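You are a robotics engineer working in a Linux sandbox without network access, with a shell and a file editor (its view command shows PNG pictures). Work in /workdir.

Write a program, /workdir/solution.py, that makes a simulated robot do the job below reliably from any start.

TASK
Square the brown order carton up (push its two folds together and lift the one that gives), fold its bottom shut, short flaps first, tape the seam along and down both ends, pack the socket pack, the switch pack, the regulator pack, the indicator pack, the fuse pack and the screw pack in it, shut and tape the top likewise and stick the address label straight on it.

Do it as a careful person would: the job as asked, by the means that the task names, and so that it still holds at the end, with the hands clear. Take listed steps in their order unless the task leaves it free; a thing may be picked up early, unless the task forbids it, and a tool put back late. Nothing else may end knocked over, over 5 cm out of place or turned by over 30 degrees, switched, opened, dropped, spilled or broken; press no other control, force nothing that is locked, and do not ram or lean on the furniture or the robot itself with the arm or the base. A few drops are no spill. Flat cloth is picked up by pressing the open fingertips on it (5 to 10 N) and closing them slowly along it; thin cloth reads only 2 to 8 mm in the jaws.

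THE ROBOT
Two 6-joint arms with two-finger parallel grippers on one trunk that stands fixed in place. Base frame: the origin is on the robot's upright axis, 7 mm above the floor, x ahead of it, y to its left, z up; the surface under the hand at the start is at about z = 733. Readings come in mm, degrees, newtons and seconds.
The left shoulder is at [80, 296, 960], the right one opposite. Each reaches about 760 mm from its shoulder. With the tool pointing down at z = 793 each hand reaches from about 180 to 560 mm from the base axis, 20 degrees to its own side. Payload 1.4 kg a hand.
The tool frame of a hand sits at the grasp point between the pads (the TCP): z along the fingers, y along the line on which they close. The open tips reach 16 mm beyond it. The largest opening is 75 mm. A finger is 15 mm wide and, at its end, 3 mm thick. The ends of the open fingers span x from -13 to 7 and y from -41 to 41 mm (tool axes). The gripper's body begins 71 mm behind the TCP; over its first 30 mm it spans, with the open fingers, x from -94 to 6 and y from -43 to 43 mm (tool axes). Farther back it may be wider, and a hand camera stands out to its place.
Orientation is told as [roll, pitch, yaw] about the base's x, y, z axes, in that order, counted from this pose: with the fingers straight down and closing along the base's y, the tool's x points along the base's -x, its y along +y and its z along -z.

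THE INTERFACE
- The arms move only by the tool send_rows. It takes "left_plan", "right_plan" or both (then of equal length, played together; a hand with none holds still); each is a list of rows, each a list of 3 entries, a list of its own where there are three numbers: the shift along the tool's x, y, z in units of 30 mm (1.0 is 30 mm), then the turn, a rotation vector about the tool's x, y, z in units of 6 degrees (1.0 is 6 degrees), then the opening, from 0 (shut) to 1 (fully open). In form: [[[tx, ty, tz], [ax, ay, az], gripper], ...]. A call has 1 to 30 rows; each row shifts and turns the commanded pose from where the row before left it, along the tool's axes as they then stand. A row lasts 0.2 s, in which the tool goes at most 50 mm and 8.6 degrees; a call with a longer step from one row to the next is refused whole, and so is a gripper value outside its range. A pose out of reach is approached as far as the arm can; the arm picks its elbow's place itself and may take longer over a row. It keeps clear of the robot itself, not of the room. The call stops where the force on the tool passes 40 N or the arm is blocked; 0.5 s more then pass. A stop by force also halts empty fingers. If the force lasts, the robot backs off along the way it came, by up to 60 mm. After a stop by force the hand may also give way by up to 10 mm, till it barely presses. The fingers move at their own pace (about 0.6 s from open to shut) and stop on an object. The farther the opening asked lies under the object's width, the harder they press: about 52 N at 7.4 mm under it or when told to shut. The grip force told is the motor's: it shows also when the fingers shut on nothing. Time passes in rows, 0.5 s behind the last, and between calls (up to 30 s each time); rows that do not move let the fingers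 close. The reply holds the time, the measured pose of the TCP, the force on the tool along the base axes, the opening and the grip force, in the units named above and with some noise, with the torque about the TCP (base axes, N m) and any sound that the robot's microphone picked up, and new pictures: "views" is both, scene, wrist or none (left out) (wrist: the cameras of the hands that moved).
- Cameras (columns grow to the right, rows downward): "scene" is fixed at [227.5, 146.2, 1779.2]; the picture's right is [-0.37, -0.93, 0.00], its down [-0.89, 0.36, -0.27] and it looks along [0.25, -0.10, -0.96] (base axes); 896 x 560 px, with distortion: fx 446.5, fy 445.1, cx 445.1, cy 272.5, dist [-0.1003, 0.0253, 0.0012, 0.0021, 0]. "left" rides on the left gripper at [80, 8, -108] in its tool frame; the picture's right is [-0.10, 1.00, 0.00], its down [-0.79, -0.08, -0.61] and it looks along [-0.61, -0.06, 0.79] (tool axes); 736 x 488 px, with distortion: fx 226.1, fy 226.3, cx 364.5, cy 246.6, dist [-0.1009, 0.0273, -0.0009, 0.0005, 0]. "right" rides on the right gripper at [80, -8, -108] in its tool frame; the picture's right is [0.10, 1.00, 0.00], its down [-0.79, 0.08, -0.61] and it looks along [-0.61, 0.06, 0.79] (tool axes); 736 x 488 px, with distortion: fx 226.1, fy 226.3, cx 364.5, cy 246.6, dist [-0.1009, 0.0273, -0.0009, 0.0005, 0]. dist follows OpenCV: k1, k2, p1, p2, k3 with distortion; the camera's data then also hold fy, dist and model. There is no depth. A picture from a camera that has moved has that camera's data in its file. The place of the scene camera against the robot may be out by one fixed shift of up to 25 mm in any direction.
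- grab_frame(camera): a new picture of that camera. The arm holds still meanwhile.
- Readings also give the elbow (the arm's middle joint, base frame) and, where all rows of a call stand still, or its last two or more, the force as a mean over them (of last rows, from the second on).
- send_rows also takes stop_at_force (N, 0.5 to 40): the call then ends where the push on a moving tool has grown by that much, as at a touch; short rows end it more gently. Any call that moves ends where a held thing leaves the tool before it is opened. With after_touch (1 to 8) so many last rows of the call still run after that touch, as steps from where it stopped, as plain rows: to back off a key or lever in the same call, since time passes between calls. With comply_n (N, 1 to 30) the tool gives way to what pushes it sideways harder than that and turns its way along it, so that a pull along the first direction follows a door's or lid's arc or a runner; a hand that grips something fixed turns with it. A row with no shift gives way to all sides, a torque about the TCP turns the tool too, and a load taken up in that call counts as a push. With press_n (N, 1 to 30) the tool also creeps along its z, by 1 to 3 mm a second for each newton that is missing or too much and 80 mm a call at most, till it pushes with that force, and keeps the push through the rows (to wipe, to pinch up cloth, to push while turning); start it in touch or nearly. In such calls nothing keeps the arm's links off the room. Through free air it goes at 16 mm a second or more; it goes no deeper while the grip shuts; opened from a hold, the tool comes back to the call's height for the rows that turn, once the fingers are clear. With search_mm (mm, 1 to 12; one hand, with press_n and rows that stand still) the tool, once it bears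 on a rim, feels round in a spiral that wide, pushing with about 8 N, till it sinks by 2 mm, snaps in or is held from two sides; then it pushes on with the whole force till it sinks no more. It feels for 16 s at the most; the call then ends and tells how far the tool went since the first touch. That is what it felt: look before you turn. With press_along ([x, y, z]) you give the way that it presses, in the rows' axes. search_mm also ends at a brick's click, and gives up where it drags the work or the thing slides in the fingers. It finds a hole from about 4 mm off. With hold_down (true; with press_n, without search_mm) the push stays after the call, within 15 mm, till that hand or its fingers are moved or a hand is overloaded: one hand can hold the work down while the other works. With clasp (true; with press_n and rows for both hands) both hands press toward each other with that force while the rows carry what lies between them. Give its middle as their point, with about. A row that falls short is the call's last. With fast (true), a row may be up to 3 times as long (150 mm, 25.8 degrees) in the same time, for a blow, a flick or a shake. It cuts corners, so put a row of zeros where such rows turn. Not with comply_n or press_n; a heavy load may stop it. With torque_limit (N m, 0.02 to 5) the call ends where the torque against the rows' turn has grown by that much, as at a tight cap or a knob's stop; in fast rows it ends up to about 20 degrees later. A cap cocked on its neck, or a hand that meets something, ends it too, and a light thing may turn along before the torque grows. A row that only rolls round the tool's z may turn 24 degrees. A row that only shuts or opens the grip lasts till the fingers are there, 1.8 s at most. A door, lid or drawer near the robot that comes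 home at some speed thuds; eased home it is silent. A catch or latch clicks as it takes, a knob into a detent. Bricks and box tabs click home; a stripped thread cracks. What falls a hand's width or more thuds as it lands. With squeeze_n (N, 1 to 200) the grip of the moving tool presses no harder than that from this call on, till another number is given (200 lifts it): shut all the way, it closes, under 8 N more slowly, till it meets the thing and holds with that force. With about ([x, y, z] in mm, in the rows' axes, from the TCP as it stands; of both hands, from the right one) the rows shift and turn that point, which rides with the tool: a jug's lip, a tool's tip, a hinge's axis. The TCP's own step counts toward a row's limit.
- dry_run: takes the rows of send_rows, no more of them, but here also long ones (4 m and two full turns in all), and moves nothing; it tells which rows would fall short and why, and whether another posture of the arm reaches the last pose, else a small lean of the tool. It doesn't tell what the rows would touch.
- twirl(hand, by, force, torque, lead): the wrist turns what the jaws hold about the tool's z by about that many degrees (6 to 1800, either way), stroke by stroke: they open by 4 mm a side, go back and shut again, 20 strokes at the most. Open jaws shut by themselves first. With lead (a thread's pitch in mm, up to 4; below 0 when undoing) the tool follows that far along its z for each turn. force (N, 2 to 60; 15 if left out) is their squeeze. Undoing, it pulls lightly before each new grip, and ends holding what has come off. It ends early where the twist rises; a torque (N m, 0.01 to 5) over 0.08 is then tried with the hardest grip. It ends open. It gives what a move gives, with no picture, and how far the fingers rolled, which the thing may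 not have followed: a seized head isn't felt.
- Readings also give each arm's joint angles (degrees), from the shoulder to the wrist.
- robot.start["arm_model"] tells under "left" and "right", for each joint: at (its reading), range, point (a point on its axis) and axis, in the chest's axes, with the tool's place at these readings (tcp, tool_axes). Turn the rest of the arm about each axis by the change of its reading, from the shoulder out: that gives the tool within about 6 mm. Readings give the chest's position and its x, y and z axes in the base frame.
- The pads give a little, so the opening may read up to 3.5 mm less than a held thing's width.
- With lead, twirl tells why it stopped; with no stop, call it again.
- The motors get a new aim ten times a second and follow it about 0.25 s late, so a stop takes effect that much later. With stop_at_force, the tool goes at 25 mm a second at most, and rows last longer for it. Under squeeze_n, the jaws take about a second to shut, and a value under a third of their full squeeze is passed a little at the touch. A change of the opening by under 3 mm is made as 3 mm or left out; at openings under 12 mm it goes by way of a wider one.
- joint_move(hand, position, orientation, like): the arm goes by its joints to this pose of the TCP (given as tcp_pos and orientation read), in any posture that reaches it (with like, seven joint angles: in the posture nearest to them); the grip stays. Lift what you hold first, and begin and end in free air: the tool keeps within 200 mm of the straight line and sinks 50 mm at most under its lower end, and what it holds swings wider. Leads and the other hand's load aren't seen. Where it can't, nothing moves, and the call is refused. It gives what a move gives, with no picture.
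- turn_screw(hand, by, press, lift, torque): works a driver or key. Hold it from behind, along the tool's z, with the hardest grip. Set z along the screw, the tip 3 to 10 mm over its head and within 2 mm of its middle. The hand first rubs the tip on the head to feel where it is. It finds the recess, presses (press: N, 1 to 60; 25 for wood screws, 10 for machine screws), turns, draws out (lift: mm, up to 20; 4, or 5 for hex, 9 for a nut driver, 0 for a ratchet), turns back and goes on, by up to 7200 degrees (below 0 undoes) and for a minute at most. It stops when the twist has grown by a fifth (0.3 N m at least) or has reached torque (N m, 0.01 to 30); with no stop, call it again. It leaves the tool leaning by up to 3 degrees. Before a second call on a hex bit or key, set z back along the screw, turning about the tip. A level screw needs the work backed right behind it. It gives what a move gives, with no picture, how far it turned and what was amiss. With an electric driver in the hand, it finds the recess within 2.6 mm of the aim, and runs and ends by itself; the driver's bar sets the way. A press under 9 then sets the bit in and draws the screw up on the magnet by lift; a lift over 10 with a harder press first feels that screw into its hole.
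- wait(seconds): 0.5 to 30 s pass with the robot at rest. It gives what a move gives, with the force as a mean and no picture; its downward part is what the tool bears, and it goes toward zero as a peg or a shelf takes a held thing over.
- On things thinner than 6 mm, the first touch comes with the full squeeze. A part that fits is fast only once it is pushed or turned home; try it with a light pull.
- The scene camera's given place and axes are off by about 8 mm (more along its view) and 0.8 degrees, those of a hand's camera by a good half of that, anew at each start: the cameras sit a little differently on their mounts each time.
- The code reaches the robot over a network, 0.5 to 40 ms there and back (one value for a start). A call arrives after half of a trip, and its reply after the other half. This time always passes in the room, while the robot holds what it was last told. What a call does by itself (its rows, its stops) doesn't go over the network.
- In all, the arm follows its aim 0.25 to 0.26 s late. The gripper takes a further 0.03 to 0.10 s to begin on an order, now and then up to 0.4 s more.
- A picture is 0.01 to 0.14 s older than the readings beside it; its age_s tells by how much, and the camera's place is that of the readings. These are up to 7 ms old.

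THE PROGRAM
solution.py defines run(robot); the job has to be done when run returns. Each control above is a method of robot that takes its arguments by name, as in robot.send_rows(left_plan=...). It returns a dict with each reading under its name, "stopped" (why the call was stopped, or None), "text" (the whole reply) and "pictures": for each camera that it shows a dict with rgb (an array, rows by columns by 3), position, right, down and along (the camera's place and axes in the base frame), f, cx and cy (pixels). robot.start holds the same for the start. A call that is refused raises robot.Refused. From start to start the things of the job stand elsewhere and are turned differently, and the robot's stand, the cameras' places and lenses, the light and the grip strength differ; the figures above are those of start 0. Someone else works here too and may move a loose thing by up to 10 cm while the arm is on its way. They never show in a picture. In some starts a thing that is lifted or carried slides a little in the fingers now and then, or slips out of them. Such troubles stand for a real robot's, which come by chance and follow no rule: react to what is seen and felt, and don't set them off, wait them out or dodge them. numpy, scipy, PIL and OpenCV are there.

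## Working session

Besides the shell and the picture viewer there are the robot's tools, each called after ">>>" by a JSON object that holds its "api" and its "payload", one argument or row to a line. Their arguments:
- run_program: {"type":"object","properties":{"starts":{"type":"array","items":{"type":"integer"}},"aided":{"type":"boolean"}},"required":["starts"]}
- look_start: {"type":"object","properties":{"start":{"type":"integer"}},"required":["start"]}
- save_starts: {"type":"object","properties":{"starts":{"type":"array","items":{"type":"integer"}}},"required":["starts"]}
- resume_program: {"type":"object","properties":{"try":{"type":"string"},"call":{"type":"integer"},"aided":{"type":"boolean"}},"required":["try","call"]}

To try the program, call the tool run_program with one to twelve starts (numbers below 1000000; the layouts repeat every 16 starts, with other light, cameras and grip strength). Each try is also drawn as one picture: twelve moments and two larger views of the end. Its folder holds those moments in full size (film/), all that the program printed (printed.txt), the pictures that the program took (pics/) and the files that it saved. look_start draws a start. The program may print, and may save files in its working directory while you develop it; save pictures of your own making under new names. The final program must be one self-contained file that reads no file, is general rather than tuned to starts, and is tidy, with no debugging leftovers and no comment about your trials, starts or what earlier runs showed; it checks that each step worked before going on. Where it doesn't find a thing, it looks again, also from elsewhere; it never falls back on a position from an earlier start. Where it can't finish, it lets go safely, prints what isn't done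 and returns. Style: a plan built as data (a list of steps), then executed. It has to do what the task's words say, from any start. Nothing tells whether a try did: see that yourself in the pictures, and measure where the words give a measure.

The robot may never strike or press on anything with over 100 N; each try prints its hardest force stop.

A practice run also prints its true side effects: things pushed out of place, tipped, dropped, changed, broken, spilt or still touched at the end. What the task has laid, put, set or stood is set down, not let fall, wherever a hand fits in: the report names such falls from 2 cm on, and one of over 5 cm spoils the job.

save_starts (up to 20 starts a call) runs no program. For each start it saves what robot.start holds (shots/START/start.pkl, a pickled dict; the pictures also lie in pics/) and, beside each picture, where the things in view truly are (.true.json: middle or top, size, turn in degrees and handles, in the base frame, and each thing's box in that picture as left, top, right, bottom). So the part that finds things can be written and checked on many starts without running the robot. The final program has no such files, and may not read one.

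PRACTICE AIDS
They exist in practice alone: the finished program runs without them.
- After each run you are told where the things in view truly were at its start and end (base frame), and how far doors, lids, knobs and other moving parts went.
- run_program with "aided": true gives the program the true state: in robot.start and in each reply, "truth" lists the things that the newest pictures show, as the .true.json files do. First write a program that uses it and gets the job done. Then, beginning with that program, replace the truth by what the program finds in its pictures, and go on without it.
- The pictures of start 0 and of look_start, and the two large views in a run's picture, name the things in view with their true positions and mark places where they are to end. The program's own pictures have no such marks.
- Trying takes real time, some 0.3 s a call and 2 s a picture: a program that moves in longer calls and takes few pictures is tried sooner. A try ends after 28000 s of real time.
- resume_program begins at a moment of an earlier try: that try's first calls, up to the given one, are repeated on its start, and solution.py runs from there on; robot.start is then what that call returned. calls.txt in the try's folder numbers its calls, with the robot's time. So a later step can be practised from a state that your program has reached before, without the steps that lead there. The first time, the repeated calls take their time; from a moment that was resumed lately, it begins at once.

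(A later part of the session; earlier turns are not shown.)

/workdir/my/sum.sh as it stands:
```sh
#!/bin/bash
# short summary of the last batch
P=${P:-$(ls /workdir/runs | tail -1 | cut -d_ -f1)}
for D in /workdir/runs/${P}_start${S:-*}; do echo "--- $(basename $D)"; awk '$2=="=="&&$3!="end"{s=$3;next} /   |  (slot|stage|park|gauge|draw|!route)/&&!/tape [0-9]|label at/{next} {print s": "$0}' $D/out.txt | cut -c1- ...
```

>>> {"api": "run_program", "payload": {
  "starts": [148,152,153,154,155,156,157,158,159,160,161,164],
  "aided": true
}}

```text
start 148: the program ran to its end; ended at 1357 s after 575 calls; force stops 0; side effects: none; picture: runs/102_start148/film.png
truly, at the start (base frame, mm): socket pack middle [414.0, 599.0, 770.0], turned -114.0 degrees; brown order carton inside top [517.0, 253.0, 827.0], turned -163.0 degrees; switch pack middle [410.0, 461.0, 770.0], turned -144.0 degrees; regulator pack middle [407.0, 361.0, 769.0], turned -30.0 degrees; indicator pack middle [584.0, 443.0, 762.0], turned -123.0 degrees; fuse pack middle [288.0, 394.0, 764.0], turned 74.0 degrees; screw pack middle [615.0, 565.0, 763.0], turned 155.0 degrees; address label middle [543.0, -354.0, 823.0], turned -100.0 degrees; brown order carton right top flap middle [378.0, 71.0, 753.0], turned to -0.0 degrees (shut 90.0, open 0.0); brown order carton back top flap middle [413.0, 77.0, 759.0], turned to 0.0 degrees (shut 90.0, open 0.0); brown order carton right wall middle [353.0, 155.0, 753.0], turned to 2.0 degrees (shut 90.0, open 0.0); brown order carton right bottom flap middle [328.0, 239.0, 753.0], turned to -0.0 degrees (shut 90.0, open 0.0); brown order carton back bottom flap middle [360.0, 253.0, 759.0], turned to 0.0 degrees (shut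 90.0, open 0.0); brown order carton back wall middle [386.0, 165.0, 759.0], turned to 178.0 degrees (shut 90.0, open 0.0); red tape gun middle [517.0, -149.0, 777.0], turned 3.0 degrees; brown order carton front bottom flap middle [504.0, 295.0, 750.0], turned to 0.0 degrees (shut 90.0, open 0.0)
truly, at the end (base frame, mm): brown order carton middle [492.0, 75.0, 803.0], turned -97.0 degrees; address label middle [442.0, 81.0, 858.0], turned -7.0 degrees; brown order carton left top flap middle [426.0, 153.0, 852.0], turned to 90.1 degrees (shut 90.0, open 0.0); brown order carton left wall middle [429.0, 192.0, 803.0], turned to 87.4 degrees (shut 90.0, open 0.0); label feeder middle [568.0, -358.0, 786.0], turned -100.0 degrees; brown order carton back top flap middle [377.0, 82.0, 856.0], turned to 90.2 degrees (shut 90.0, open 0.0); brown order carton front top flap middle [454.0, 79.0, 856.0], turned to 90.2 degrees (shut 90.0, open 0.0); brown order carton back wall middle [339.0, 86.0, 803.0], turned to 92.6 degrees (shut 90.0, open 0.0); red tape gun middle [520.0, -146.0, 777.0], turned 4.0 degrees; brown order carton right top flap middle [406.0, 7.0, 852.0], turned to 91.0 degrees (shut 90.0, open 0.0); brown order carton right wall middle [402.0, -31.0, 803.0], turned to 87.4 degrees (shut 90.0, open 0.0)
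truly, parts that move: brown order carton right top flap turns from 90 (shut) to 0 (open) degrees: -0 at the start, -0 to 150.3 on the way, 91 at the end; brown order carton back top flap turns from 90 (shut) to 0 (open) degrees: 0 at the start, 0 to 90.4 on the way, 90.2 at the end; brown order carton right wall turns from 90 (shut) to 0 (open) degrees: 2 at the start, 2 to 90.8 on the way, 87.4 at the end; brown order carton right bottom flap turns from 90 (shut) to 0 (open) degrees: -0 at the start, -0 to 153.3 on the way, 89.7 at the end; brown order carton back bottom flap turns from 90 (shut) to 0 (open) degrees: 0 at the start, 0 to 90.4 on the way, 90 at the end; brown order carton back wall turns from 90 (shut) to 0 (open) degrees: 178 at the start, 45 to 178 on the way, 92.6 at the end; brown order carton front bottom flap turns from 90 (shut) to 0 (open) degrees: 0 at the start, 0 to 90.4 on the way, 90 at the end; brown order carton left bottom flap turns from 90 (shut) to 0 (open) degrees: 0 at the start, 0 to 149.7 on the way, 89.7 at the end

start 152: the program ran to its end; ended at 1352 s after 578 calls; force stops 0; side effects: none; picture: runs/102_start152/film.png
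truly, at the start (base frame, mm): brown order carton middle [393.0, 168.0, 751.0], turned -67.0 degrees; socket pack middle [450.0, 486.0, 771.0], turned -56.0 degrees; brown order carton inside top [349.0, 149.0, 827.0], turned -67.0 degrees; switch pack middle [317.0, 369.0, 771.0], turned -98.0 degrees; regulator pack middle [627.0, 375.0, 770.0], turned -23.0 degrees; indicator pack middle [718.0, 209.0, 763.0], turned 36.0 degrees; fuse pack middle [604.0, 243.0, 765.0], turned -67.0 degrees; screw pack middle [532.0, 324.0, 764.0], turned 2.0 degrees; address label middle [369.0, -438.0, 824.0], turned -90.0 degrees; brown order carton back bottom flap middle [368.0, -6.0, 760.0], turned to 0.0 degrees (shut 90.0, open 0.0); brown order carton left wall middle [379.0, 200.0, 757.0], turned to 2.0 degrees (shut 90.0, open 0.0); brown order carton left top flap middle [459.0, 235.0, 757.0], turned to 0.0 degrees (shut 90.0, open 0.0); brown order carton left bottom flap middle [298.0, 165.0, 757.0], turned to 0.0 degrees (shut 90.0, open 0.0); brown order carton front bottom flap middle [309.0, 132.0, 751.0], turned to 0.0 degrees (shut 90.0, open 0.0); brown order carton back wall middle [452.0, 30.0, 760.0], turned to 178.0 degrees (shut 90.0, open 0.0); brown order carton front top flap middle [476.0, 204.0, 751.0], turned to 0.0 degrees (shut 90.0, open 0.0)
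truly, at the end (base frame, mm): brown order carton middle [485.0, 3.0, 804.0], turned -94.0 degrees; address label middle [435.0, 4.0, 860.0], turned -3.0 degrees; label feeder middle [395.0, -439.0, 786.0], turned -90.0 degrees; red tape gun middle [414.0, -264.0, 778.0], turned -12.0 degrees; brown order carton left top flap middle [415.0, 79.0, 852.0], turned to 92.0 degrees (shut 90.0, open 0.0); brown order carton left wall middle [416.0, 117.0, 804.0], turned to 87.4 degrees (shut 90.0, open 0.0); brown order carton right top flap middle [402.0, -68.0, 852.0], turned to 91.2 degrees (shut 90.0, open 0.0); brown order carton right wall middle [401.0, -106.0, 804.0], turned to 87.4 degrees (shut 90.0, open 0.0); brown order carton back top flap middle [370.0, 5.0, 857.0], turned to 90.2 degrees (shut 90.0, open 0.0); brown order carton front top flap middle [447.0, 6.0, 857.0], turned to 90.1 degrees (shut 90.0, open 0.0); brown order carton back wall middle [332.0, 8.0, 804.0], turned to 92.6 degrees (shut 90.0, open 0.0)
truly, parts that move: brown order carton back bottom flap turns from 90 (shut) to 0 (open) degrees: 0 at the start, 0 to 90.4 on the way, 90 at the end; brown order carton left wall turns from 90 (shut) to 0 (open) degrees: 2 at the start, 2 to 135 on the way, 87.4 at the end; brown order carton left top flap turns from 90 (shut) to 0 (open) degrees: 0 at the start, -1.5 to 151.9 on the way, 92 at the end; brown order carton left bottom flap turns from 90 (shut) to 0 (open) degrees: 0 at the start, 0 to 152.3 on the way, 89.7 at the end; brown order carton front bottom flap turns from 90 (shut) to 0 (open) degrees: 0 at the start, 0 to 90.4 on the way, 90 at the end; brown order carton back wall turns from 90 (shut) to 0 (open) degrees: 178 at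 the start, 45 to 178 on the way, 92.6 at the end; brown order carton front top flap turns from 90 (shut) to 0 (open) degrees: 0 at the start, 0 to 90.4 on the way, 90.1 at the end; brown order carton right bottom flap turns from 90 (shut) to 0 (open) degrees: -0 at the start, -0 to 152.2 on the way, 89.7 at the end

start 153: the program ran to its end; ended at 1443 s after 595 calls; force stops 0; side effects: none; picture: runs/102_start153/film.png
truly, at the start (base frame, mm): brown order carton middle [393.0, 2.0, 735.0], turned -93.0 degrees; socket pack middle [305.0, 208.0, 755.0], turned -88.0 degrees; brown order carton inside top [346.0, 5.0, 811.0], turned -93.0 degrees; switch pack middle [317.0, 401.0, 755.0], turned 124.0 degrees; regulator pack middle [598.0, 79.0, 754.0], turned 57.0 degrees; indicator pack middle [490.0, 281.0, 747.0], turned 145.0 degrees; fuse pack middle [420.0, 174.0, 749.0], turned -61.0 degrees; screw pack middle [608.0, 161.0, 748.0], turned -24.0 degrees; address label middle [438.0, -506.0, 808.0], turned -93.0 degrees; brown order carton front bottom flap middle [302.0, 7.0, 735.0], turned to 0.0 degrees (shut 90.0, open 0.0); brown order carton left bottom flap middle [308.0, 42.0, 741.0], turned to 0.0 degrees (shut 90.0, open 0.0); brown order carton back bottom flap middle [293.0, -142.0, 744.0], turned to 0.0 degrees (shut 90.0, open 0.0); brown order carton left wall middle [395.0, 37.0, 741.0], turned to 2.0 degrees (shut 90.0, open 0.0); brown order carton back wall middle [384.0, -148.0, 744.0], turned to 178.0 degrees (shut 90.0, open 0.0); brown order carton left top flap middle [482.0, 32.0, 741.0], turned to 0.0 degrees (shut 90.0, open 0.0); brown order carton front top flap middle [484.0, -3.0, 735.0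], turned to 0.0 degrees (shut 90.0, open 0.0)
truly, at the end (base frame, mm): brown order carton middle [488.0, 3.0, 788.0], turned -95.0 degrees; address label middle [442.0, 4.0, 843.0], turned -5.0 degrees; red tape gun middle [376.0, -353.0, 762.0], turned -3.0 degrees; label feeder middle [464.0, -508.0, 770.0], turned -93.0 degrees; brown order carton left top flap middle [420.0, 80.0, 837.0], turned to 90.5 degrees (shut 90.0, open 0.0); brown order carton left wall middle [422.0, 118.0, 788.0], turned to 87.5 degrees (shut 90.0, open 0.0); brown order carton right top flap middle [403.0, -67.0, 835.0], turned to 93.3 degrees (shut 90.0, open 0.0); brown order carton right wall middle [401.0, -105.0, 788.0], turned to 87.5 degrees (shut 90.0, open 0.0); brown order carton back top flap middle [373.0, 7.0, 841.0], turned to 90.2 degrees (shut 90.0, open 0.0); brown order carton front top flap middle [450.0, 6.0, 841.0], turned to 90.1 degrees (shut 90.0, open 0.0); brown order carton back wall middle [335.0, 11.0, 788.0], turned to 92.5 degrees (shut 90.0, open 0.0)
truly, parts that move: brown order carton front bottom flap turns from 90 (shut) to 0 (open) degrees: 0 at the start, 0 to 90.4 on the way, 90 at the end; brown order carton left bottom flap turns from 90 (shut) to 0 (open) degrees: 0 at the start, 0 to 151.8 on the way, 89.7 at the end; brown order carton back bottom flap turns from 90 (shut) to 0 (open) degrees: 0 at the start, 0 to 90.4 on the way, 90 at the end; brown order carton left wall turns from 90 (shut) to 0 (open) degrees: 2 at the start, 2 to 135 on the way, 87.5 at the end; brown order carton back wall turns from 90 (shut) to 0 (open) degrees: 178 at the start, 45 to 178 on the way, 92.5 at the end; brown order carton left top flap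 turns from 90 (shut) to 0 (open) degrees: 0 at the start, 0 to 149.7 on the way, 90.5 at the end; brown order carton front top flap turns from 90 (shut) to 0 (open) degrees: 0 at the start, 0 to 90.4 on the way, 90.1 at the end; brown order carton back top flap turns from 90 (shut) to 0 (open) degrees: 0 at the start, 0 to 90.4 on the way, 90.2 at the end

start 154: the program ran to its end; ended at 1462 s after 643 calls; force stops 0; side effects: none; picture: runs/102_start154/film.png
truly, at the start (base frame, mm): brown order carton middle [489.0, 69.0, 736.0], turned -88.0 degrees; socket pack middle [602.0, 272.0, 756.0], turned 158.0 degrees; brown order carton inside top [442.0, 67.0, 813.0], turned -88.0 degrees; switch pack middle [410.0, 289.0, 756.0], turned -162.0 degrees; regulator pack middle [705.0, 265.0, 755.0], turned -99.0 degrees; indicator pack middle [496.0, 355.0, 748.0], turned 168.0 degrees; fuse pack middle [696.0, 123.0, 750.0], turned -18.0 degrees; screw pack middle [704.0, 338.0, 749.0], turned 59.0 degrees; address label middle [525.0, -463.0, 810.0], turned -125.0 degrees; brown order carton back bottom flap middle [404.0, -84.0, 745.0], turned to 0.0 degrees (shut 90.0, open 0.0); brown order carton left bottom flap middle [400.0, 101.0, 743.0], turned to 0.0 degrees (shut 90.0, open 0.0); brown order carton right bottom flap middle [409.0, -119.0, 739.0], turned to -0.0 degrees (shut 90.0, open 0.0); brown order carton front bottom flap middle [397.0, 65.0, 736.0], turned to 0.0 degrees (shut 90.0, open 0.0); brown order carton left wall middle [487.0, 104.0, 743.0], turned to 2.0 degrees (shut 90.0, open 0.0); brown order carton back wall middle [495.0, -81.0, 745.0], turned to 178.0 degrees (shut 90.0, open 0.0); brown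 order carton left top flap middle [575.0, 108.0, 743.0], turned to 0.0 degrees (shut 90.0, open 0.0)
truly, at the end (base frame, mm): brown order carton middle [484.0, -2.0, 789.0], turned -96.0 degrees; address label middle [434.0, 4.0, 844.0], turned -6.0 degrees; label feeder middle [547.0, -478.0, 772.0], turned -125.0 degrees; brown order carton left top flap middle [416.0, 78.0, 839.0], turned to 90.0 degrees (shut 90.0, open 0.0); brown order carton left wall middle [420.0, 116.0, 789.0], turned to 89.0 degrees (shut 90.0, open 0.0); brown order carton right top flap middle [399.0, -68.0, 837.0], turned to 92.3 degrees (shut 90.0, open 0.0); brown order carton right wall middle [395.0, -106.0, 789.0], turned to 89.0 degrees (shut 90.0, open 0.0); red tape gun middle [588.0, -278.0, 763.0], turned 2.0 degrees; brown order carton back top flap middle [369.0, 8.0, 842.0], turned to 90.2 degrees (shut 90.0, open 0.0); brown order carton front top flap middle [446.0, 2.0, 842.0], turned to 90.3 degrees (shut 90.0, open 0.0); brown order carton back wall middle [331.0, 12.0, 789.0], turned to 91.0 degrees (shut 90.0, open 0.0)
truly, parts that move: brown order carton back bottom flap turns from 90 (shut) to 0 (open) degrees: 0 at the start, 0 to 90.4 on the way, 90 at the end; brown order carton left bottom flap turns from 90 (shut) to 0 (open) degrees: 0 at the start, 0 to 151.2 on the way, 89.7 at the end; brown order carton right bottom flap turns from 90 (shut) to 0 (open) degrees: -0 at the start, -0 to 152.1 on the way, 89.7 at the end; brown order carton front bottom flap turns from 90 (shut) to 0 (open) degrees: 0 at the start, 0 to 90.4 on the way, 90 at the end; brown order carton left wall turns from 90 (shut) to 0 (open) degrees: 2 at the start, 2 to 135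 on the way, 89 at the end; brown order carton back wall turns from 90 (shut) to 0 (open) degrees: 178 at the start, 45 to 178 on the way, 91 at the end; brown order carton left top flap turns from 90 (shut) to 0 (open) degrees: 0 at the start, -1.5 to 133.6 on the way, 90 at the end; brown order carton front top flap turns from 90 (shut) to 0 (open) degrees: 0 at the start, 0 to 90.4 on the way, 90.3 at the end

start 155: the program ran to its end; ended at 996 s after 436 calls; force stops 6, the hardest at 42 N; side effects: do sockets is still touched; picture: runs/102_start155/film.png
truly, at the start (base frame, mm): socket pack middle [505.0, 566.0, 769.0], turned -94.0 degrees; brown order carton inside top [486.0, 242.0, 826.0], turned -89.0 degrees; switch pack middle [381.0, 609.0, 769.0], turned 8.0 degrees; regulator pack middle [670.0, 584.0, 768.0], turned 17.0 degrees; indicator pack middle [366.0, 398.0, 761.0], turned -156.0 degrees; fuse pack middle [399.0, 498.0, 763.0], turned 171.0 degrees; screw pack middle [717.0, 488.0, 762.0], turned -83.0 degrees; address label middle [726.0, -303.0, 823.0], turned -110.0 degrees; brown order carton right bottom flap middle [447.0, 56.0, 752.0], turned to -0.0 degrees (shut 90.0, open 0.0); brown order carton back bottom flap middle [443.0, 91.0, 758.0], turned to 0.0 degrees (shut 90.0, open 0.0); brown order carton left bottom flap middle [445.0, 277.0, 756.0], turned to 0.0 degrees (shut 90.0, open 0.0); brown order carton right wall middle [535.0, 57.0, 752.0], turned to 2.0 degrees (shut 90.0, open 0.0); brown order carton back wall middle [534.0, 92.0, 758.0], turned to 178.0 degrees (shut 90.0, open 0.0); brown order carton front bottom flap middle [442.0, 241.0, 749.0], turned to 0.0 degrees (shut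 90.0, open 0.0); brown order carton left wall middle [533.0, 277.0, 756.0], turned to 2.0 degrees (shut 90.0, open 0.0); brown order carton right top flap middle [622.0, 58.0, 752.0], turned to -0.0 degrees (shut 90.0, open 0.0)
truly, at the end (base frame, mm): brown order carton middle [502.0, 93.0, 903.0], turned -93.0 degrees; socket pack middle [482.0, 121.0, 929.0], turned -92.0 degrees; switch pack middle [381.0, 609.0, 769.0], turned 8.0 degrees; regulator pack middle [469.0, 598.0, 768.0], turned 36.0 degrees; indicator pack middle [366.0, 398.0, 761.0], turned -156.0 degrees; fuse pack middle [399.0, 498.0, 763.0], turned 171.0 degrees; screw pack middle [363.0, 707.0, 762.0], turned 54.0 degrees; address label middle [726.0, -303.0, 823.0], turned -110.0 degrees; brown order carton front top flap middle [411.0, 98.0, 902.0], turned to 1.6 degrees (shut 90.0, open 0.0); brown order carton front bottom flap middle [555.0, 90.0, 865.0], turned to 90.2 degrees (shut 90.0, open 0.0); brown order carton left wall middle [509.0, 201.0, 826.0], turned to 87.4 degrees (shut 90.0, open 0.0); brown order carton left top flap middle [421.0, 206.0, 826.0], turned to 1.4 degrees (shut 90.0, open 0.0); brown order carton back bottom flap middle [555.0, 83.0, 787.0], turned to 90.2 degrees (shut 90.0, open 0.0); brown order carton right wall middle [495.0, -22.0, 826.0], turned to 87.4 degrees (shut 90.0, open 0.0); brown order carton right top flap middle [408.0, -16.0, 826.0], turned to 1.4 degrees (shut 90.0, open 0.0); brown order carton back wall middle [502.0, 86.0, 749.0], turned to 92.6 degrees (shut 90.0, open 0.0)
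truly, parts that move: brown order carton right bottom flap turns from 90 (shut) to 0 (open) degrees: -0 at the start, -0 to 149.8 on the way, 89.9 at the end; brown order carton back bottom flap turns from 90 (shut) to 0 (open) degrees: 0 at the start, 0 to 90.3 on the way, 90.2 at the end; brown order carton left bottom flap turns from 90 (shut) to 0 (open) degrees: 0 at the start, 0 to 150.8 on the way, 89.9 at the end; brown order carton right wall turns from 90 (shut) to 0 (open) degrees: 2 at the start, 2 to 135 on the way, 87.4 at the end; brown order carton back wall turns from 90 (shut) to 0 (open) degrees: 178 at the start, 45 to 178 on the way, 92.6 at the end; brown order carton front bottom flap turns from 90 (shut) to 0 (open) degrees: 0 at the start, 0 to 90.4 on the way, 90.2 at the end; brown order carton left wall turns from 90 (shut) to 0 (open) degrees: 2 at the start, 2 to 135 on the way, 87.4 at the end; brown order carton right top flap turns from 90 (shut) to 0 (open) degrees: -0 at the start, -0 to 1.4 on the way, 1.4 at the end

start 156: the program ran to its end; ended at 1428 s after 595 calls; force stops 0; side effects: none; picture: runs/102_start156/film.png
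truly, at the start (base frame, mm): brown order carton middle [356.0, 48.0, 746.0], turned -82.0 degrees; socket pack middle [352.0, 236.0, 766.0], turned 82.0 degrees; brown order carton inside top [310.0, 41.0, 823.0], turned -82.0 degrees; switch pack middle [345.0, 477.0, 766.0], turned -52.0 degrees; regulator pack middle [481.0, 269.0, 765.0], turned -144.0 degrees; indicator pack middle [505.0, 407.0, 758.0], turned 131.0 degrees; fuse pack middle [632.0, 131.0, 760.0], turned -121.0 degrees; screw pack middle [595.0, 282.0, 759.0], turned 53.0 degrees; address label middle [628.0, -435.0, 819.0], turned -87.0 degrees; brown order carton back bottom flap middle [286.0, -113.0, 755.0], turned to 0.0 degrees (shut 90.0, open 0.0); brown order carton front bottom flap middle [266.0, 35.0, 746.0], turned to 0.0 degrees (shut 90.0, open 0.0); brown order carton left bottom flap middle [265.0, 71.0, 753.0], turned to 0.0 degrees (shut 90.0, open 0.0); brown order carton back wall middle [377.0, -101.0, 755.0], turned to 178.0 degrees (shut 90.0, open 0.0); brown order carton left wall middle [352.0, 83.0, 753.0], turned to 2.0 degrees (shut 90.0, open 0.0); brown order carton back top flap middle [467.0, -88.0, 755.0], turned to 0.0 degrees (shut 90.0, open 0.0); brown order carton front top flap middle [447.0, 60.0, 746.0], turned to 0.0 degrees (shut 90.0, open 0.0)
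truly, at the end (base frame, mm): brown order carton middle [486.0, -4.0, 799.0], turned -97.0 degrees; address label middle [437.0, 2.0, 854.0], turned -7.0 degrees; red tape gun middle [494.0, -254.0, 773.0], turned -5.0 degrees; brown order carton left top flap middle [420.0, 76.0, 848.0], turned to 90.6 degrees (shut 90.0, open 0.0); brown order carton left wall middle [423.0, 114.0, 799.0], turned to 87.4 degrees (shut 90.0, open 0.0); brown order carton right top flap middle [398.0, -70.0, 848.0], turned to 91.3 degrees (shut 90.0, open 0.0); brown order carton right wall middle [395.0, -108.0, 799.0], turned to 87.4 degrees (shut 90.0, open 0.0); label feeder middle [653.0, -433.0, 782.0], turned -87.0 degrees; brown order carton back top flap middle [370.0, 4.0, 852.0], turned to 90.2 degrees (shut 90.0, open 0.0); brown order carton front top flap middle [448.0, 1.0, 852.0], turned to 90.3 degrees (shut 90.0, open 0.0); brown order carton back wall middle [332.0, 9.0, 799.0], turned to 92.6 degrees (shut 90.0, open 0.0)
truly, parts that move: brown order carton back bottom flap turns from 90 (shut) to 0 (open) degrees: 0 at the start, 0 to 90.4 on the way, 90 at the end; brown order carton front bottom flap turns from 90 (shut) to 0 (open) degrees: 0 at the start, 0 to 90.4 on the way, 90 at the end; brown order carton left bottom flap turns from 90 (shut) to 0 (open) degrees: 0 at the start, 0 to 152.3 on the way, 89.7 at the end; brown order carton back wall turns from 90 (shut) to 0 (open) degrees: 178 at the start, 45 to 178 on the way, 92.6 at the end; brown order carton left wall turns from 90 (shut) to 0 (open) degrees: 2 at the start, 2 to 135 on the way, 87.4 at the end; brown order carton back top flap turns from 90 (shut) to 0 (open) degrees: 0 at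 the start, -0.1 to 90.4 on the way, 90.2 at the end; brown order carton front top flap turns from 90 (shut) to 0 (open) degrees: 0 at the start, 0 to 90.3 on the way, 90.3 at the end; brown order carton left top flap turns from 90 (shut) to 0 (open) degrees: 0 at the start, -1.5 to 149.6 on the way, 90.6 at the end

start 157: the program ran to its end; ended at 1444 s after 608 calls; force stops 0; side effects: none; picture: runs/102_start157/film.png
truly, at the start (base frame, mm): brown order carton middle [488.0, 120.0, 746.0], turned -68.0 degrees; socket pack middle [436.0, 344.0, 766.0], turned -138.0 degrees; brown order carton inside top [445.0, 102.0, 823.0], turned -68.0 degrees; switch pack middle [364.0, 438.0, 766.0], turned -46.0 degrees; regulator pack middle [443.0, 534.0, 765.0], turned 169.0 degrees; indicator pack middle [466.0, 441.0, 758.0], turned -59.0 degrees; fuse pack middle [709.0, 97.0, 760.0], turned 106.0 degrees; screw pack middle [559.0, 454.0, 759.0], turned 176.0 degrees; address label middle [536.0, -347.0, 819.0], turned -81.0 degrees; brown order carton front bottom flap middle [404.0, 86.0, 746.0], turned to 0.0 degrees (shut 90.0, open 0.0); brown order carton left bottom flap middle [394.0, 120.0, 752.0], turned to 0.0 degrees (shut 90.0, open 0.0); brown order carton back bottom flap middle [459.0, -53.0, 755.0], turned to 0.0 degrees (shut 90.0, open 0.0); brown order carton left wall middle [475.0, 152.0, 752.0], turned to 2.0 degrees (shut 90.0, open 0.0); brown order carton back wall middle [544.0, -20.0, 755.0], turned to 178.0 degrees (shut 90.0, open 0.0); red tape gun middle [555.0, -188.0, 773.0], turned 2.0 degrees; brown order carton left top flap middle [557.0, 185.0, 752.0], turned to 0.0 degrees (shut 90.0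, open 0.0)
truly, at the end (base frame, mm): brown order carton middle [486.0, 14.0, 799.0], turned -94.0 degrees; address label middle [435.0, 19.0, 854.0], turned -3.0 degrees; label feeder middle [561.0, -343.0, 782.0], turned -81.0 degrees; brown order carton left top flap middle [416.0, 90.0, 848.0], turned to 90.7 degrees (shut 90.0, open 0.0); brown order carton left wall middle [417.0, 128.0, 799.0], turned to 87.4 degrees (shut 90.0, open 0.0); brown order carton right top flap middle [402.0, -57.0, 847.0], turned to 91.4 degrees (shut 90.0, open 0.0); brown order carton right wall middle [401.0, -95.0, 799.0], turned to 87.4 degrees (shut 90.0, open 0.0); red tape gun middle [557.0, -183.0, 773.0], turned 3.0 degrees; brown order carton back top flap middle [370.0, 16.0, 852.0], turned to 90.2 degrees (shut 90.0, open 0.0); brown order carton front top flap middle [448.0, 17.0, 852.0], turned to 90.2 degrees (shut 90.0, open 0.0); brown order carton back wall middle [332.0, 19.0, 799.0], turned to 92.6 degrees (shut 90.0, open 0.0)
truly, parts that move: brown order carton front bottom flap turns from 90 (shut) to 0 (open) degrees: 0 at the start, 0 to 90.3 on the way, 90 at the end; brown order carton left bottom flap turns from 90 (shut) to 0 (open) degrees: 0 at the start, 0 to 148.4 on the way, 89.7 at the end; brown order carton back bottom flap turns from 90 (shut) to 0 (open) degrees: 0 at the start, 0 to 90.4 on the way, 90 at the end; brown order carton left wall turns from 90 (shut) to 0 (open) degrees: 2 at the start, 2 to 135 on the way, 87.4 at the end; brown order carton back wall turns from 90 (shut) to 0 (open) degrees: 178 at the start, 45 to 178 on the way, 92.6 at the end; brown order carton left top flap turns from 90 (shut) to 0 (open)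 degrees: 0 at the start, -1.5 to 149.8 on the way, 90.7 at the end; brown order carton front top flap turns from 90 (shut) to 0 (open) degrees: 0 at the start, 0 to 90.3 on the way, 90.2 at the end; brown order carton right bottom flap turns from 90 (shut) to 0 (open) degrees: -0 at the start, -0 to 152.4 on the way, 89.7 at the end

start 158: the program ran to its end; ended at 1533 s after 670 calls; force stops 0; side effects: none; picture: runs/102_start158/film.png
truly, at the start (base frame, mm): brown order carton middle [449.0, 106.0, 746.0], turned -86.0 degrees; socket pack middle [414.0, 280.0, 766.0], turned -98.0 degrees; brown order carton inside top [402.0, 102.0, 822.0], turned -86.0 degrees; switch pack middle [490.0, 369.0, 766.0], turned -117.0 degrees; regulator pack middle [628.0, 290.0, 765.0], turned -155.0 degrees; indicator pack middle [432.0, 571.0, 758.0], turned -173.0 degrees; fuse pack middle [601.0, 383.0, 760.0], turned -119.0 degrees; screw pack middle [749.0, 438.0, 759.0], turned 49.0 degrees; address label middle [509.0, -388.0, 819.0], turned -107.0 degrees; brown order carton back bottom flap middle [369.0, -50.0, 755.0], turned to 0.0 degrees (shut 90.0, open 0.0); brown order carton front bottom flap middle [358.0, 99.0, 746.0], turned to 0.0 degrees (shut 90.0, open 0.0); brown order carton right bottom flap middle [376.0, -85.0, 748.0], turned to -0.0 degrees (shut 90.0, open 0.0); brown order carton left bottom flap middle [359.0, 134.0, 752.0], turned to 0.0 degrees (shut 90.0, open 0.0); brown order carton back wall middle [460.0, -44.0, 755.0], turned to 178.0 degrees (shut 90.0, open 0.0); brown order carton right wall middle [463.0, -79.0, 748.0], turned to 2.0 degrees (shut 90.0, open 0.0); brown order carton left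 wall middle [447.0, 141.0, 752.0], turned to 2.0 degrees (shut 90.0, open 0.0)
truly, at the end (base frame, mm): brown order carton middle [510.0, 1.0, 799.0], turned -90.0 degrees; address label middle [460.0, 0.0, 854.0], turned 0.0 degrees; label feeder middle [534.0, -395.0, 781.0], turned -107.0 degrees; brown order carton left top flap middle [433.0, 73.0, 848.0], turned to 89.9 degrees (shut 90.0, open 0.0); brown order carton left wall middle [432.0, 111.0, 799.0], turned to 89.1 degrees (shut 90.0, open 0.0); brown order carton right top flap middle [433.0, -74.0, 847.0], turned to 90.9 degrees (shut 90.0, open 0.0); brown order carton right wall middle [433.0, -112.0, 799.0], turned to 89.1 degrees (shut 90.0, open 0.0); red tape gun middle [572.0, -209.0, 773.0], turned 0.0 degrees; brown order carton back top flap middle [394.0, -2.0, 852.0], turned to 90.2 degrees (shut 90.0, open 0.0); brown order carton front top flap middle [471.0, 1.0, 852.0], turned to 90.2 degrees (shut 90.0, open 0.0); brown order carton back wall middle [356.0, -2.0, 799.0], turned to 90.9 degrees (shut 90.0, open 0.0)
truly, parts that move: brown order carton back bottom flap turns from 90 (shut) to 0 (open) degrees: 0 at the start, 0 to 90.4 on the way, 90 at the end; brown order carton front bottom flap turns from 90 (shut) to 0 (open) degrees: 0 at the start, 0 to 90.4 on the way, 90 at the end; brown order carton right bottom flap turns from 90 (shut) to 0 (open) degrees: -0 at the start, -0 to 151.6 on the way, 89.7 at the end; brown order carton left bottom flap turns from 90 (shut) to 0 (open) degrees: 0 at the start, 0 to 150.9 on the way, 89.7 at the end; brown order carton back wall turns from 90 (shut) to 0 (open) degrees: 178 at the start, 45 to 178 on the way, 90.9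 at the end; brown order carton right wall turns from 90 (shut) to 0 (open) degrees: 2 at the start, 2 to 135 on the way, 89.1 at the end; brown order carton left wall turns from 90 (shut) to 0 (open) degrees: 2 at the start, 2 to 135 on the way, 89.1 at the end; brown order carton left top flap turns from 90 (shut) to 0 (open) degrees: 0 at the start, -1.1 to 133.6 on the way, 89.9 at the end

start 159: the program ran to its end; ended at 1310 s after 546 calls; force stops 0; side effects: none; picture: runs/102_start159/film.png
truly, at the start (base frame, mm): brown order carton middle [382.0, 189.0, 744.0], turned -46.0 degrees; socket pack middle [372.0, 440.0, 764.0], turned -16.0 degrees; brown order carton inside top [348.0, 156.0, 821.0], turned -46.0 degrees; switch pack middle [262.0, 466.0, 764.0], turned 74.0 degrees; regulator pack middle [414.0, 578.0, 763.0], turned -13.0 degrees; indicator pack middle [479.0, 477.0, 756.0], turned 143.0 degrees; fuse pack middle [529.0, 336.0, 758.0], turned 17.0 degrees; screw pack middle [584.0, 464.0, 757.0], turned 50.0 degrees; address label middle [469.0, -323.0, 817.0], turned -95.0 degrees; brown order carton front bottom flap middle [317.0, 125.0, 744.0], turned to 0.0 degrees (shut 90.0, open 0.0); brown order carton left bottom flap middle [295.0, 153.0, 750.0], turned to 0.0 degrees (shut 90.0, open 0.0); brown order carton back bottom flap middle [421.0, 18.0, 753.0], turned to 0.0 degrees (shut 90.0, open 0.0); brown order carton left wall middle [357.0, 214.0, 750.0], turned to 2.0 degrees (shut 90.0, open 0.0); brown order carton back wall middle [487.0, 82.0, 753.0], turned to 178.0 degrees (shut 90.0, open 0.0); brown order carton left top flap middle [420.0, 275.0, 750.0], turned to 0.0 degrees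 (shut 90.0, open 0.0); brown order carton front top flap middle [447.0, 253.0, 744.0], turned to 0.0 degrees (shut 90.0, open 0.0)
truly, at the end (base frame, mm): brown order carton middle [492.0, 108.0, 797.0], turned -98.0 degrees; address label middle [440.0, 115.0, 852.0], turned -7.0 degrees; brown order carton left top flap middle [428.0, 189.0, 845.0], turned to 91.6 degrees (shut 90.0, open 0.0); brown order carton left wall middle [431.0, 227.0, 797.0], turned to 87.4 degrees (shut 90.0, open 0.0); label feeder middle [498.0, -324.0, 780.0], turned -95.0 degrees; brown order carton back top flap middle [377.0, 118.0, 850.0], turned to 90.2 degrees (shut 90.0, open 0.0); brown order carton front top flap middle [454.0, 114.0, 850.0], turned to 90.1 degrees (shut 90.0, open 0.0); brown order carton back wall middle [339.0, 124.0, 797.0], turned to 92.6 degrees (shut 90.0, open 0.0); brown order carton right top flap middle [404.0, 43.0, 845.0], turned to 91.5 degrees (shut 90.0, open 0.0); red tape gun middle [531.0, -100.0, 771.0], turned 17.0 degrees; brown order carton right wall middle [400.0, 5.0, 797.0], turned to 87.4 degrees (shut 90.0, open 0.0)
truly, parts that move: brown order carton front bottom flap turns from 90 (shut) to 0 (open) degrees: 0 at the start, 0 to 90.4 on the way, 90 at the end; brown order carton left bottom flap turns from 90 (shut) to 0 (open) degrees: 0 at the start, 0 to 153.5 on the way, 89.7 at the end; brown order carton back bottom flap turns from 90 (shut) to 0 (open) degrees: 0 at the start, 0 to 90.4 on the way, 90 at the end; brown order carton left wall turns from 90 (shut) to 0 (open) degrees: 2 at the start, 2 to 135 on the way, 87.4 at the end; brown order carton back wall turns from 90 (shut) to 0 (open) degrees: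 178 at the start, 45 to 178 on the way, 92.6 at the end; brown order carton left top flap turns from 90 (shut) to 0 (open) degrees: 0 at the start, -1.5 to 151 on the way, 91.6 at the end; brown order carton front top flap turns from 90 (shut) to 0 (open) degrees: 0 at the start, 0 to 90.4 on the way, 90.1 at the end; brown order carton back top flap turns from 90 (shut) to 0 (open) degrees: 0 at the start, 0 to 90.4 on the way, 90.2 at the end

start 160: the program ran to its end; ended at 1378 s after 598 calls; force stops 0; side effects: none; picture: runs/102_start160/film.png
truly, at the start (base frame, mm): brown order carton middle [371.0, 13.0, 735.0], turned -99.0 degrees; socket pack middle [683.0, 281.0, 755.0], turned 1.0 degrees; brown order carton inside top [325.0, 21.0, 811.0], turned -99.0 degrees; switch pack middle [332.0, 279.0, 755.0], turned -162.0 degrees; regulator pack middle [335.0, 189.0, 754.0], turned -93.0 degrees; indicator pack middle [407.0, 377.0, 747.0], turned -108.0 degrees; fuse pack middle [540.0, 165.0, 749.0], turned 12.0 degrees; screw pack middle [500.0, 303.0, 748.0], turned -99.0 degrees; address label middle [388.0, -504.0, 808.0], turned -93.0 degrees; brown order carton back bottom flap middle [257.0, -120.0, 744.0], turned to 0.0 degrees (shut 90.0, open 0.0); brown order carton front bottom flap middle [281.0, 28.0, 735.0], turned to 0.0 degrees (shut 90.0, open 0.0); brown order carton left bottom flap middle [290.0, 62.0, 741.0], turned to 0.0 degrees (shut 90.0, open 0.0); brown order carton back wall middle [348.0, -135.0, 744.0], turned to 178.0 degrees (shut 90.0, open 0.0); brown order carton left wall middle [377.0, 48.0, 741.0], turned to 2.0 degrees (shut 90.0, open 0.0); brown order carton back top flap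 middle [438.0, -149.0, 744.0], turned to 0.0 degrees (shut 90.0, open 0.0); brown order carton front top flap middle [461.0, -1.0, 735.0], turned to 0.0 degrees (shut 90.0, open 0.0)
truly, at the end (base frame, mm): brown order carton middle [484.0, -3.0, 788.0], turned -96.0 degrees; address label middle [434.0, 6.0, 843.0], turned -6.0 degrees; red tape gun middle [440.0, -307.0, 762.0], turned -17.0 degrees; label feeder middle [414.0, -505.0, 770.0], turned -93.0 degrees; brown order carton left top flap middle [416.0, 74.0, 836.0], turned to 91.3 degrees (shut 90.0, open 0.0); brown order carton left wall middle [418.0, 112.0, 788.0], turned to 87.4 degrees (shut 90.0, open 0.0); brown order carton right top flap middle [399.0, -72.0, 836.0], turned to 92.1 degrees (shut 90.0, open 0.0); brown order carton right wall middle [396.0, -110.0, 788.0], turned to 87.4 degrees (shut 90.0, open 0.0); brown order carton back top flap middle [369.0, 2.0, 841.0], turned to 90.2 degrees (shut 90.0, open 0.0); brown order carton front top flap middle [446.0, 1.0, 841.0], turned to 90.0 degrees (shut 90.0, open 0.0); brown order carton back wall middle [331.0, 6.0, 788.0], turned to 92.6 degrees (shut 90.0, open 0.0)
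truly, parts that move: brown order carton back bottom flap turns from 90 (shut) to 0 (open) degrees: 0 at the start, 0 to 90.4 on the way, 90 at the end; brown order carton front bottom flap turns from 90 (shut) to 0 (open) degrees: 0 at the start, 0 to 90.4 on the way, 90 at the end; brown order carton left bottom flap turns from 90 (shut) to 0 (open) degrees: 0 at the start, 0 to 150.6 on the way, 89.7 at the end; brown order carton back wall turns from 90 (shut) to 0 (open) degrees: 178 at the start, 45 to 178 on the way, 92.6 at the end; brown order carton left wall turns from 90 (shut) to 0 (open) degrees: 2 at the start, 2 to 135 on the way, 87.4 at the end; brown order carton back top flap turns from 90 (shut) to 0 (open) degrees: 0 at the start, -0.1 to 90.4 on the way, 90.2 at the end; brown order carton front top flap turns from 90 (shut) to 0 (open) degrees: 0 at the start, 0 to 90.4 on the way, 90 at the end; brown order carton left top flap turns from 90 (shut) to 0 (open) degrees: 0 at the start, -1.5 to 150.9 on the way, 91.3 at the end

start 161: the program ran to its end; ended at 1531 s after 647 calls; force stops 0; side effects: none; picture: runs/102_start161/film.png
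truly, at the start (base frame, mm): brown order carton middle [482.0, 87.0, 745.0], turned -107.0 degrees; socket pack middle [334.0, 183.0, 765.0], turned -130.0 degrees; brown order carton inside top [437.0, 101.0, 822.0], turned -107.0 degrees; switch pack middle [494.0, 296.0, 765.0], turned -165.0 degrees; regulator pack middle [672.0, 69.0, 764.0], turned 118.0 degrees; indicator pack middle [610.0, 266.0, 757.0], turned -176.0 degrees; fuse pack middle [698.0, 334.0, 759.0], turned 173.0 degrees; screw pack middle [688.0, -26.0, 758.0], turned -125.0 degrees; address label middle [605.0, -518.0, 818.0], turned -98.0 degrees; brown order carton right bottom flap middle [344.0, -64.0, 747.0], turned to -0.0 degrees (shut 90.0, open 0.0); brown order carton back bottom flap middle [350.0, -29.0, 754.0], turned to 0.0 degrees (shut 90.0, open 0.0); brown order carton back wall middle [438.0, -56.0, 754.0], turned to 178.0 degrees (shut 90.0, open 0.0); brown order carton back top flap middle [525.0, -83.0, 754.0], turned to 0.0 degrees (shut 90.0, open 0.0); brown order carton front bottom flap middle [394.0, 114.0, 745.0], turned to 0.0 degrees (shut 90.0, open 0.0); brown order carton left bottom flap middle [408.0, 146.0, 751.0], turned to 0.0 degrees (shut 90.0, open 0.0); brown order carton left wall middle [492.0, 121.0, 751.0], turned to 2.0 degrees (shut 90.0, open 0.0)
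truly, at the end (base frame, mm): brown order carton middle [495.0, -11.0, 798.0], turned -97.0 degrees; address label middle [440.0, -6.0, 853.0], turned -6.0 degrees; red tape gun middle [474.0, -358.0, 772.0], turned 1.0 degrees; brown order carton right top flap middle [408.0, -79.0, 846.0], turned to 91.6 degrees (shut 90.0, open 0.0); brown order carton right wall middle [405.0, -117.0, 798.0], turned to 87.4 degrees (shut 90.0, open 0.0); brown order carton left top flap middle [428.0, 67.0, 847.0], turned to 91.0 degrees (shut 90.0, open 0.0); brown order carton left wall middle [430.0, 105.0, 798.0], turned to 87.4 degrees (shut 90.0, open 0.0); label feeder middle [631.0, -522.0, 781.0], turned -98.0 degrees; brown order carton back top flap middle [379.0, -5.0, 851.0], turned to 90.2 degrees (shut 90.0, open 0.0); brown order carton front top flap middle [457.0, -7.0, 851.0], turned to 90.3 degrees (shut 90.0, open 0.0); brown order carton back wall middle [341.0, -1.0, 798.0], turned to 92.6 degrees (shut 90.0, open 0.0)
truly, parts that move: brown order carton right bottom flap turns from 90 (shut) to 0 (open) degrees: -0 at the start, -0 to 151.4 on the way, 89.7 at the end; brown order carton back bottom flap turns from 90 (shut) to 0 (open) degrees: 0 at the start, 0 to 90.4 on the way, 90 at the end; brown order carton back wall turns from 90 (shut) to 0 (open) degrees: 178 at the start, 45 to 178 on the way, 92.6 at the end; brown order carton back top flap turns from 90 (shut) to 0 (open) degrees: 0 at the start, 0 to 90.4 on the way, 90.2 at the end; brown order carton front bottom flap turns from 90 (shut) to 0 (open) degrees: 0 at the start, 0 to 90.4 on the way, 90 at the end; brown order carton left bottom flap turns from 90 (shut) to 0 (open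) degrees: 0 at the start, 0 to 150.5 on the way, 89.7 at the end; brown order carton left wall turns from 90 (shut) to 0 (open) degrees: 2 at the start, 2 to 135 on the way, 87.4 at the end; brown order carton right wall turns from 90 (shut) to 0 (open) degrees: 2 at the start, 2 to 91.4 on the way, 87.4 at the end

start 164: the program ran to its end; ended at 1541 s after 651 calls; force stops 0; side effects: none; picture: runs/102_start164/film.png
truly, at the start (base frame, mm): socket pack middle [414.0, 599.0, 770.0], turned -114.0 degrees; brown order carton inside top [517.0, 253.0, 827.0], turned -163.0 degrees; switch pack middle [410.0, 461.0, 770.0], turned -144.0 degrees; regulator pack middle [407.0, 361.0, 769.0], turned -30.0 degrees; indicator pack middle [584.0, 443.0, 762.0], turned -123.0 degrees; fuse pack middle [288.0, 394.0, 764.0], turned 74.0 degrees; screw pack middle [615.0, 565.0, 763.0], turned 155.0 degrees; address label middle [543.0, -354.0, 823.0], turned -100.0 degrees; brown order carton right top flap middle [378.0, 71.0, 753.0], turned to -0.0 degrees (shut 90.0, open 0.0); brown order carton back top flap middle [413.0, 77.0, 759.0], turned to 0.0 degrees (shut 90.0, open 0.0); brown order carton right wall middle [353.0, 155.0, 753.0], turned to 2.0 degrees (shut 90.0, open 0.0); brown order carton back wall middle [386.0, 165.0, 759.0], turned to 178.0 degrees (shut 90.0, open 0.0); brown order carton right bottom flap middle [328.0, 239.0, 753.0], turned to -0.0 degrees (shut 90.0, open 0.0); brown order carton back bottom flap middle [360.0, 253.0, 759.0], turned to 0.0 degrees (shut 90.0, open 0.0); brown order carton front top flap middle [556.0, 120.0, 750.0], turned to 0.0 degrees (shut 90.0, open 0.0); red tape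 gun middle [517.0, -149.0, 777.0], turned 3.0 degrees
truly, at the end (base frame, mm): brown order carton middle [489.0, 77.0, 803.0], turned -97.0 degrees; address label middle [438.0, 83.0, 858.0], turned -6.0 degrees; brown order carton left top flap middle [422.0, 155.0, 852.0], turned to 90.0 degrees (shut 90.0, open 0.0); brown order carton left wall middle [425.0, 193.0, 803.0], turned to 87.4 degrees (shut 90.0, open 0.0); label feeder middle [569.0, -358.0, 786.0], turned -100.0 degrees; brown order carton back top flap middle [373.0, 83.0, 856.0], turned to 90.2 degrees (shut 90.0, open 0.0); brown order carton front top flap middle [451.0, 81.0, 856.0], turned to 90.2 degrees (shut 90.0, open 0.0); brown order carton back wall middle [335.0, 88.0, 803.0], turned to 92.6 degrees (shut 90.0, open 0.0); red tape gun middle [518.0, -145.0, 777.0], turned 4.0 degrees; brown order carton right top flap middle [402.0, 9.0, 850.0], turned to 92.9 degrees (shut 90.0, open 0.0); brown order carton right wall middle [399.0, -29.0, 803.0], turned to 87.4 degrees (shut 90.0, open 0.0)
truly, parts that move: brown order carton right top flap turns from 90 (shut) to 0 (open) degrees: -0 at the start, -0 to 153.4 on the way, 92.9 at the end; brown order carton back top flap turns from 90 (shut) to 0 (open) degrees: 0 at the start, 0 to 90.4 on the way, 90.2 at the end; brown order carton right wall turns from 90 (shut) to 0 (open) degrees: 2 at the start, 2 to 90.8 on the way, 87.4 at the end; brown order carton back wall turns from 90 (shut) to 0 (open) degrees: 178 at the start, 45 to 178 on the way, 92.6 at the end; brown order carton right bottom flap turns from 90 (shut) to 0 (open) degrees: -0 at the start, -0 to 149.3 on the way, 89.7 at the end; brown order carton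 back bottom flap turns from 90 (shut) to 0 (open) degrees: 0 at the start, 0 to 90.3 on the way, 90 at the end; brown order carton front top flap turns from 90 (shut) to 0 (open) degrees: 0 at the start, 0 to 90.4 on the way, 90.2 at the end; brown order carton front bottom flap turns from 90 (shut) to 0 (open) degrees: 0 at the start, 0 to 90.4 on the way, 90 at the end
```

```bash
cd /workdir; N=40 bash my/sum.sh | grep -v "label at\|tape 1[789] [45] True\|== end"
```

```text
--- 102_start148
4: 67 bring the packs within reach: the socket pack lies elsewhere now
--- 102_start152
4: 78 bring the packs within reach: stopped in row 1 (left hand): the held thing left the tool; the commanded pose is now the meas
--- 102_start153
--- 102_start154
24: 480 fold the long top flaps: a finger slid off its flap
--- 102_start155
4: 61 bring the packs within reach: the socket pack lies elsewhere now
15: 304 pack the socket pack: stopped in row 15 (left hand): the force on the tool passed its limit at 41 N (the readings are from
15: 330 pack the socket pack: stopped in row 17 (left hand): the force on the tool passed its limit at 41 N (the readings are from
15: 356 pack the socket pack: stopped in row 17 (left hand): the force on the tool passed its limit at 41 N (the readings are from
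15: 382 pack the socket pack: stopped in row 17 (left hand): the force on the tool passed its limit at 41 N (the readings are from
15: 408 pack the socket pack: stopped in row 17 (left hand): the force on the tool passed its limit at 41 N (the readings are from
15: 436 pack the socket pack: stopped in row 15 (left hand): the force on the tool passed its limit at 42 N (the readings are from
15: 436 FAILED
--- 102_start156
17: 321 pack the regulator pack: stopped in row 5 (left hand): the held thing left the tool; the commanded pose is now the measure
--- 102_start157
11: 168 tape the bottom seam: the tape gun has slid in the jaws
16: 315 pack the switch pack: stopped in row 5 (left hand): the held thing left the tool; the commanded pose is now the measured o
17: 348 pack the regulator pack: the jaws closed to 0 mm on the regulator pack
--- 102_start158
15: 314 pack the socket pack: the socket pack lies elsewhere now
24: 497 fold the long top flaps: a finger slid off its flap
--- 102_start159
--- 102_start160
16: 316 pack the switch pack: stopped in row 5 (left hand): the held thing left the tool; the commanded pose is now the measured o
--- 102_start161
4: 130 bring the packs within reach: the screw pack lies elsewhere now
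--- 102_start164
4: 78 bring the packs within reach: stopped in row 5 (left hand): the held thing left the tool; the commanded pose is now the meas
17: 335 pack the regulator pack: the regulator pack has slid in the jaws
20: 409 pack the screw pack: stopped in row 1 (left hand): the held thing left the tool; the commanded pose is now the measured on
27: 598 put the tape gun back: stopped in row 8 (right hand): the arm was blocked; the commanded pose is now the measured one
```

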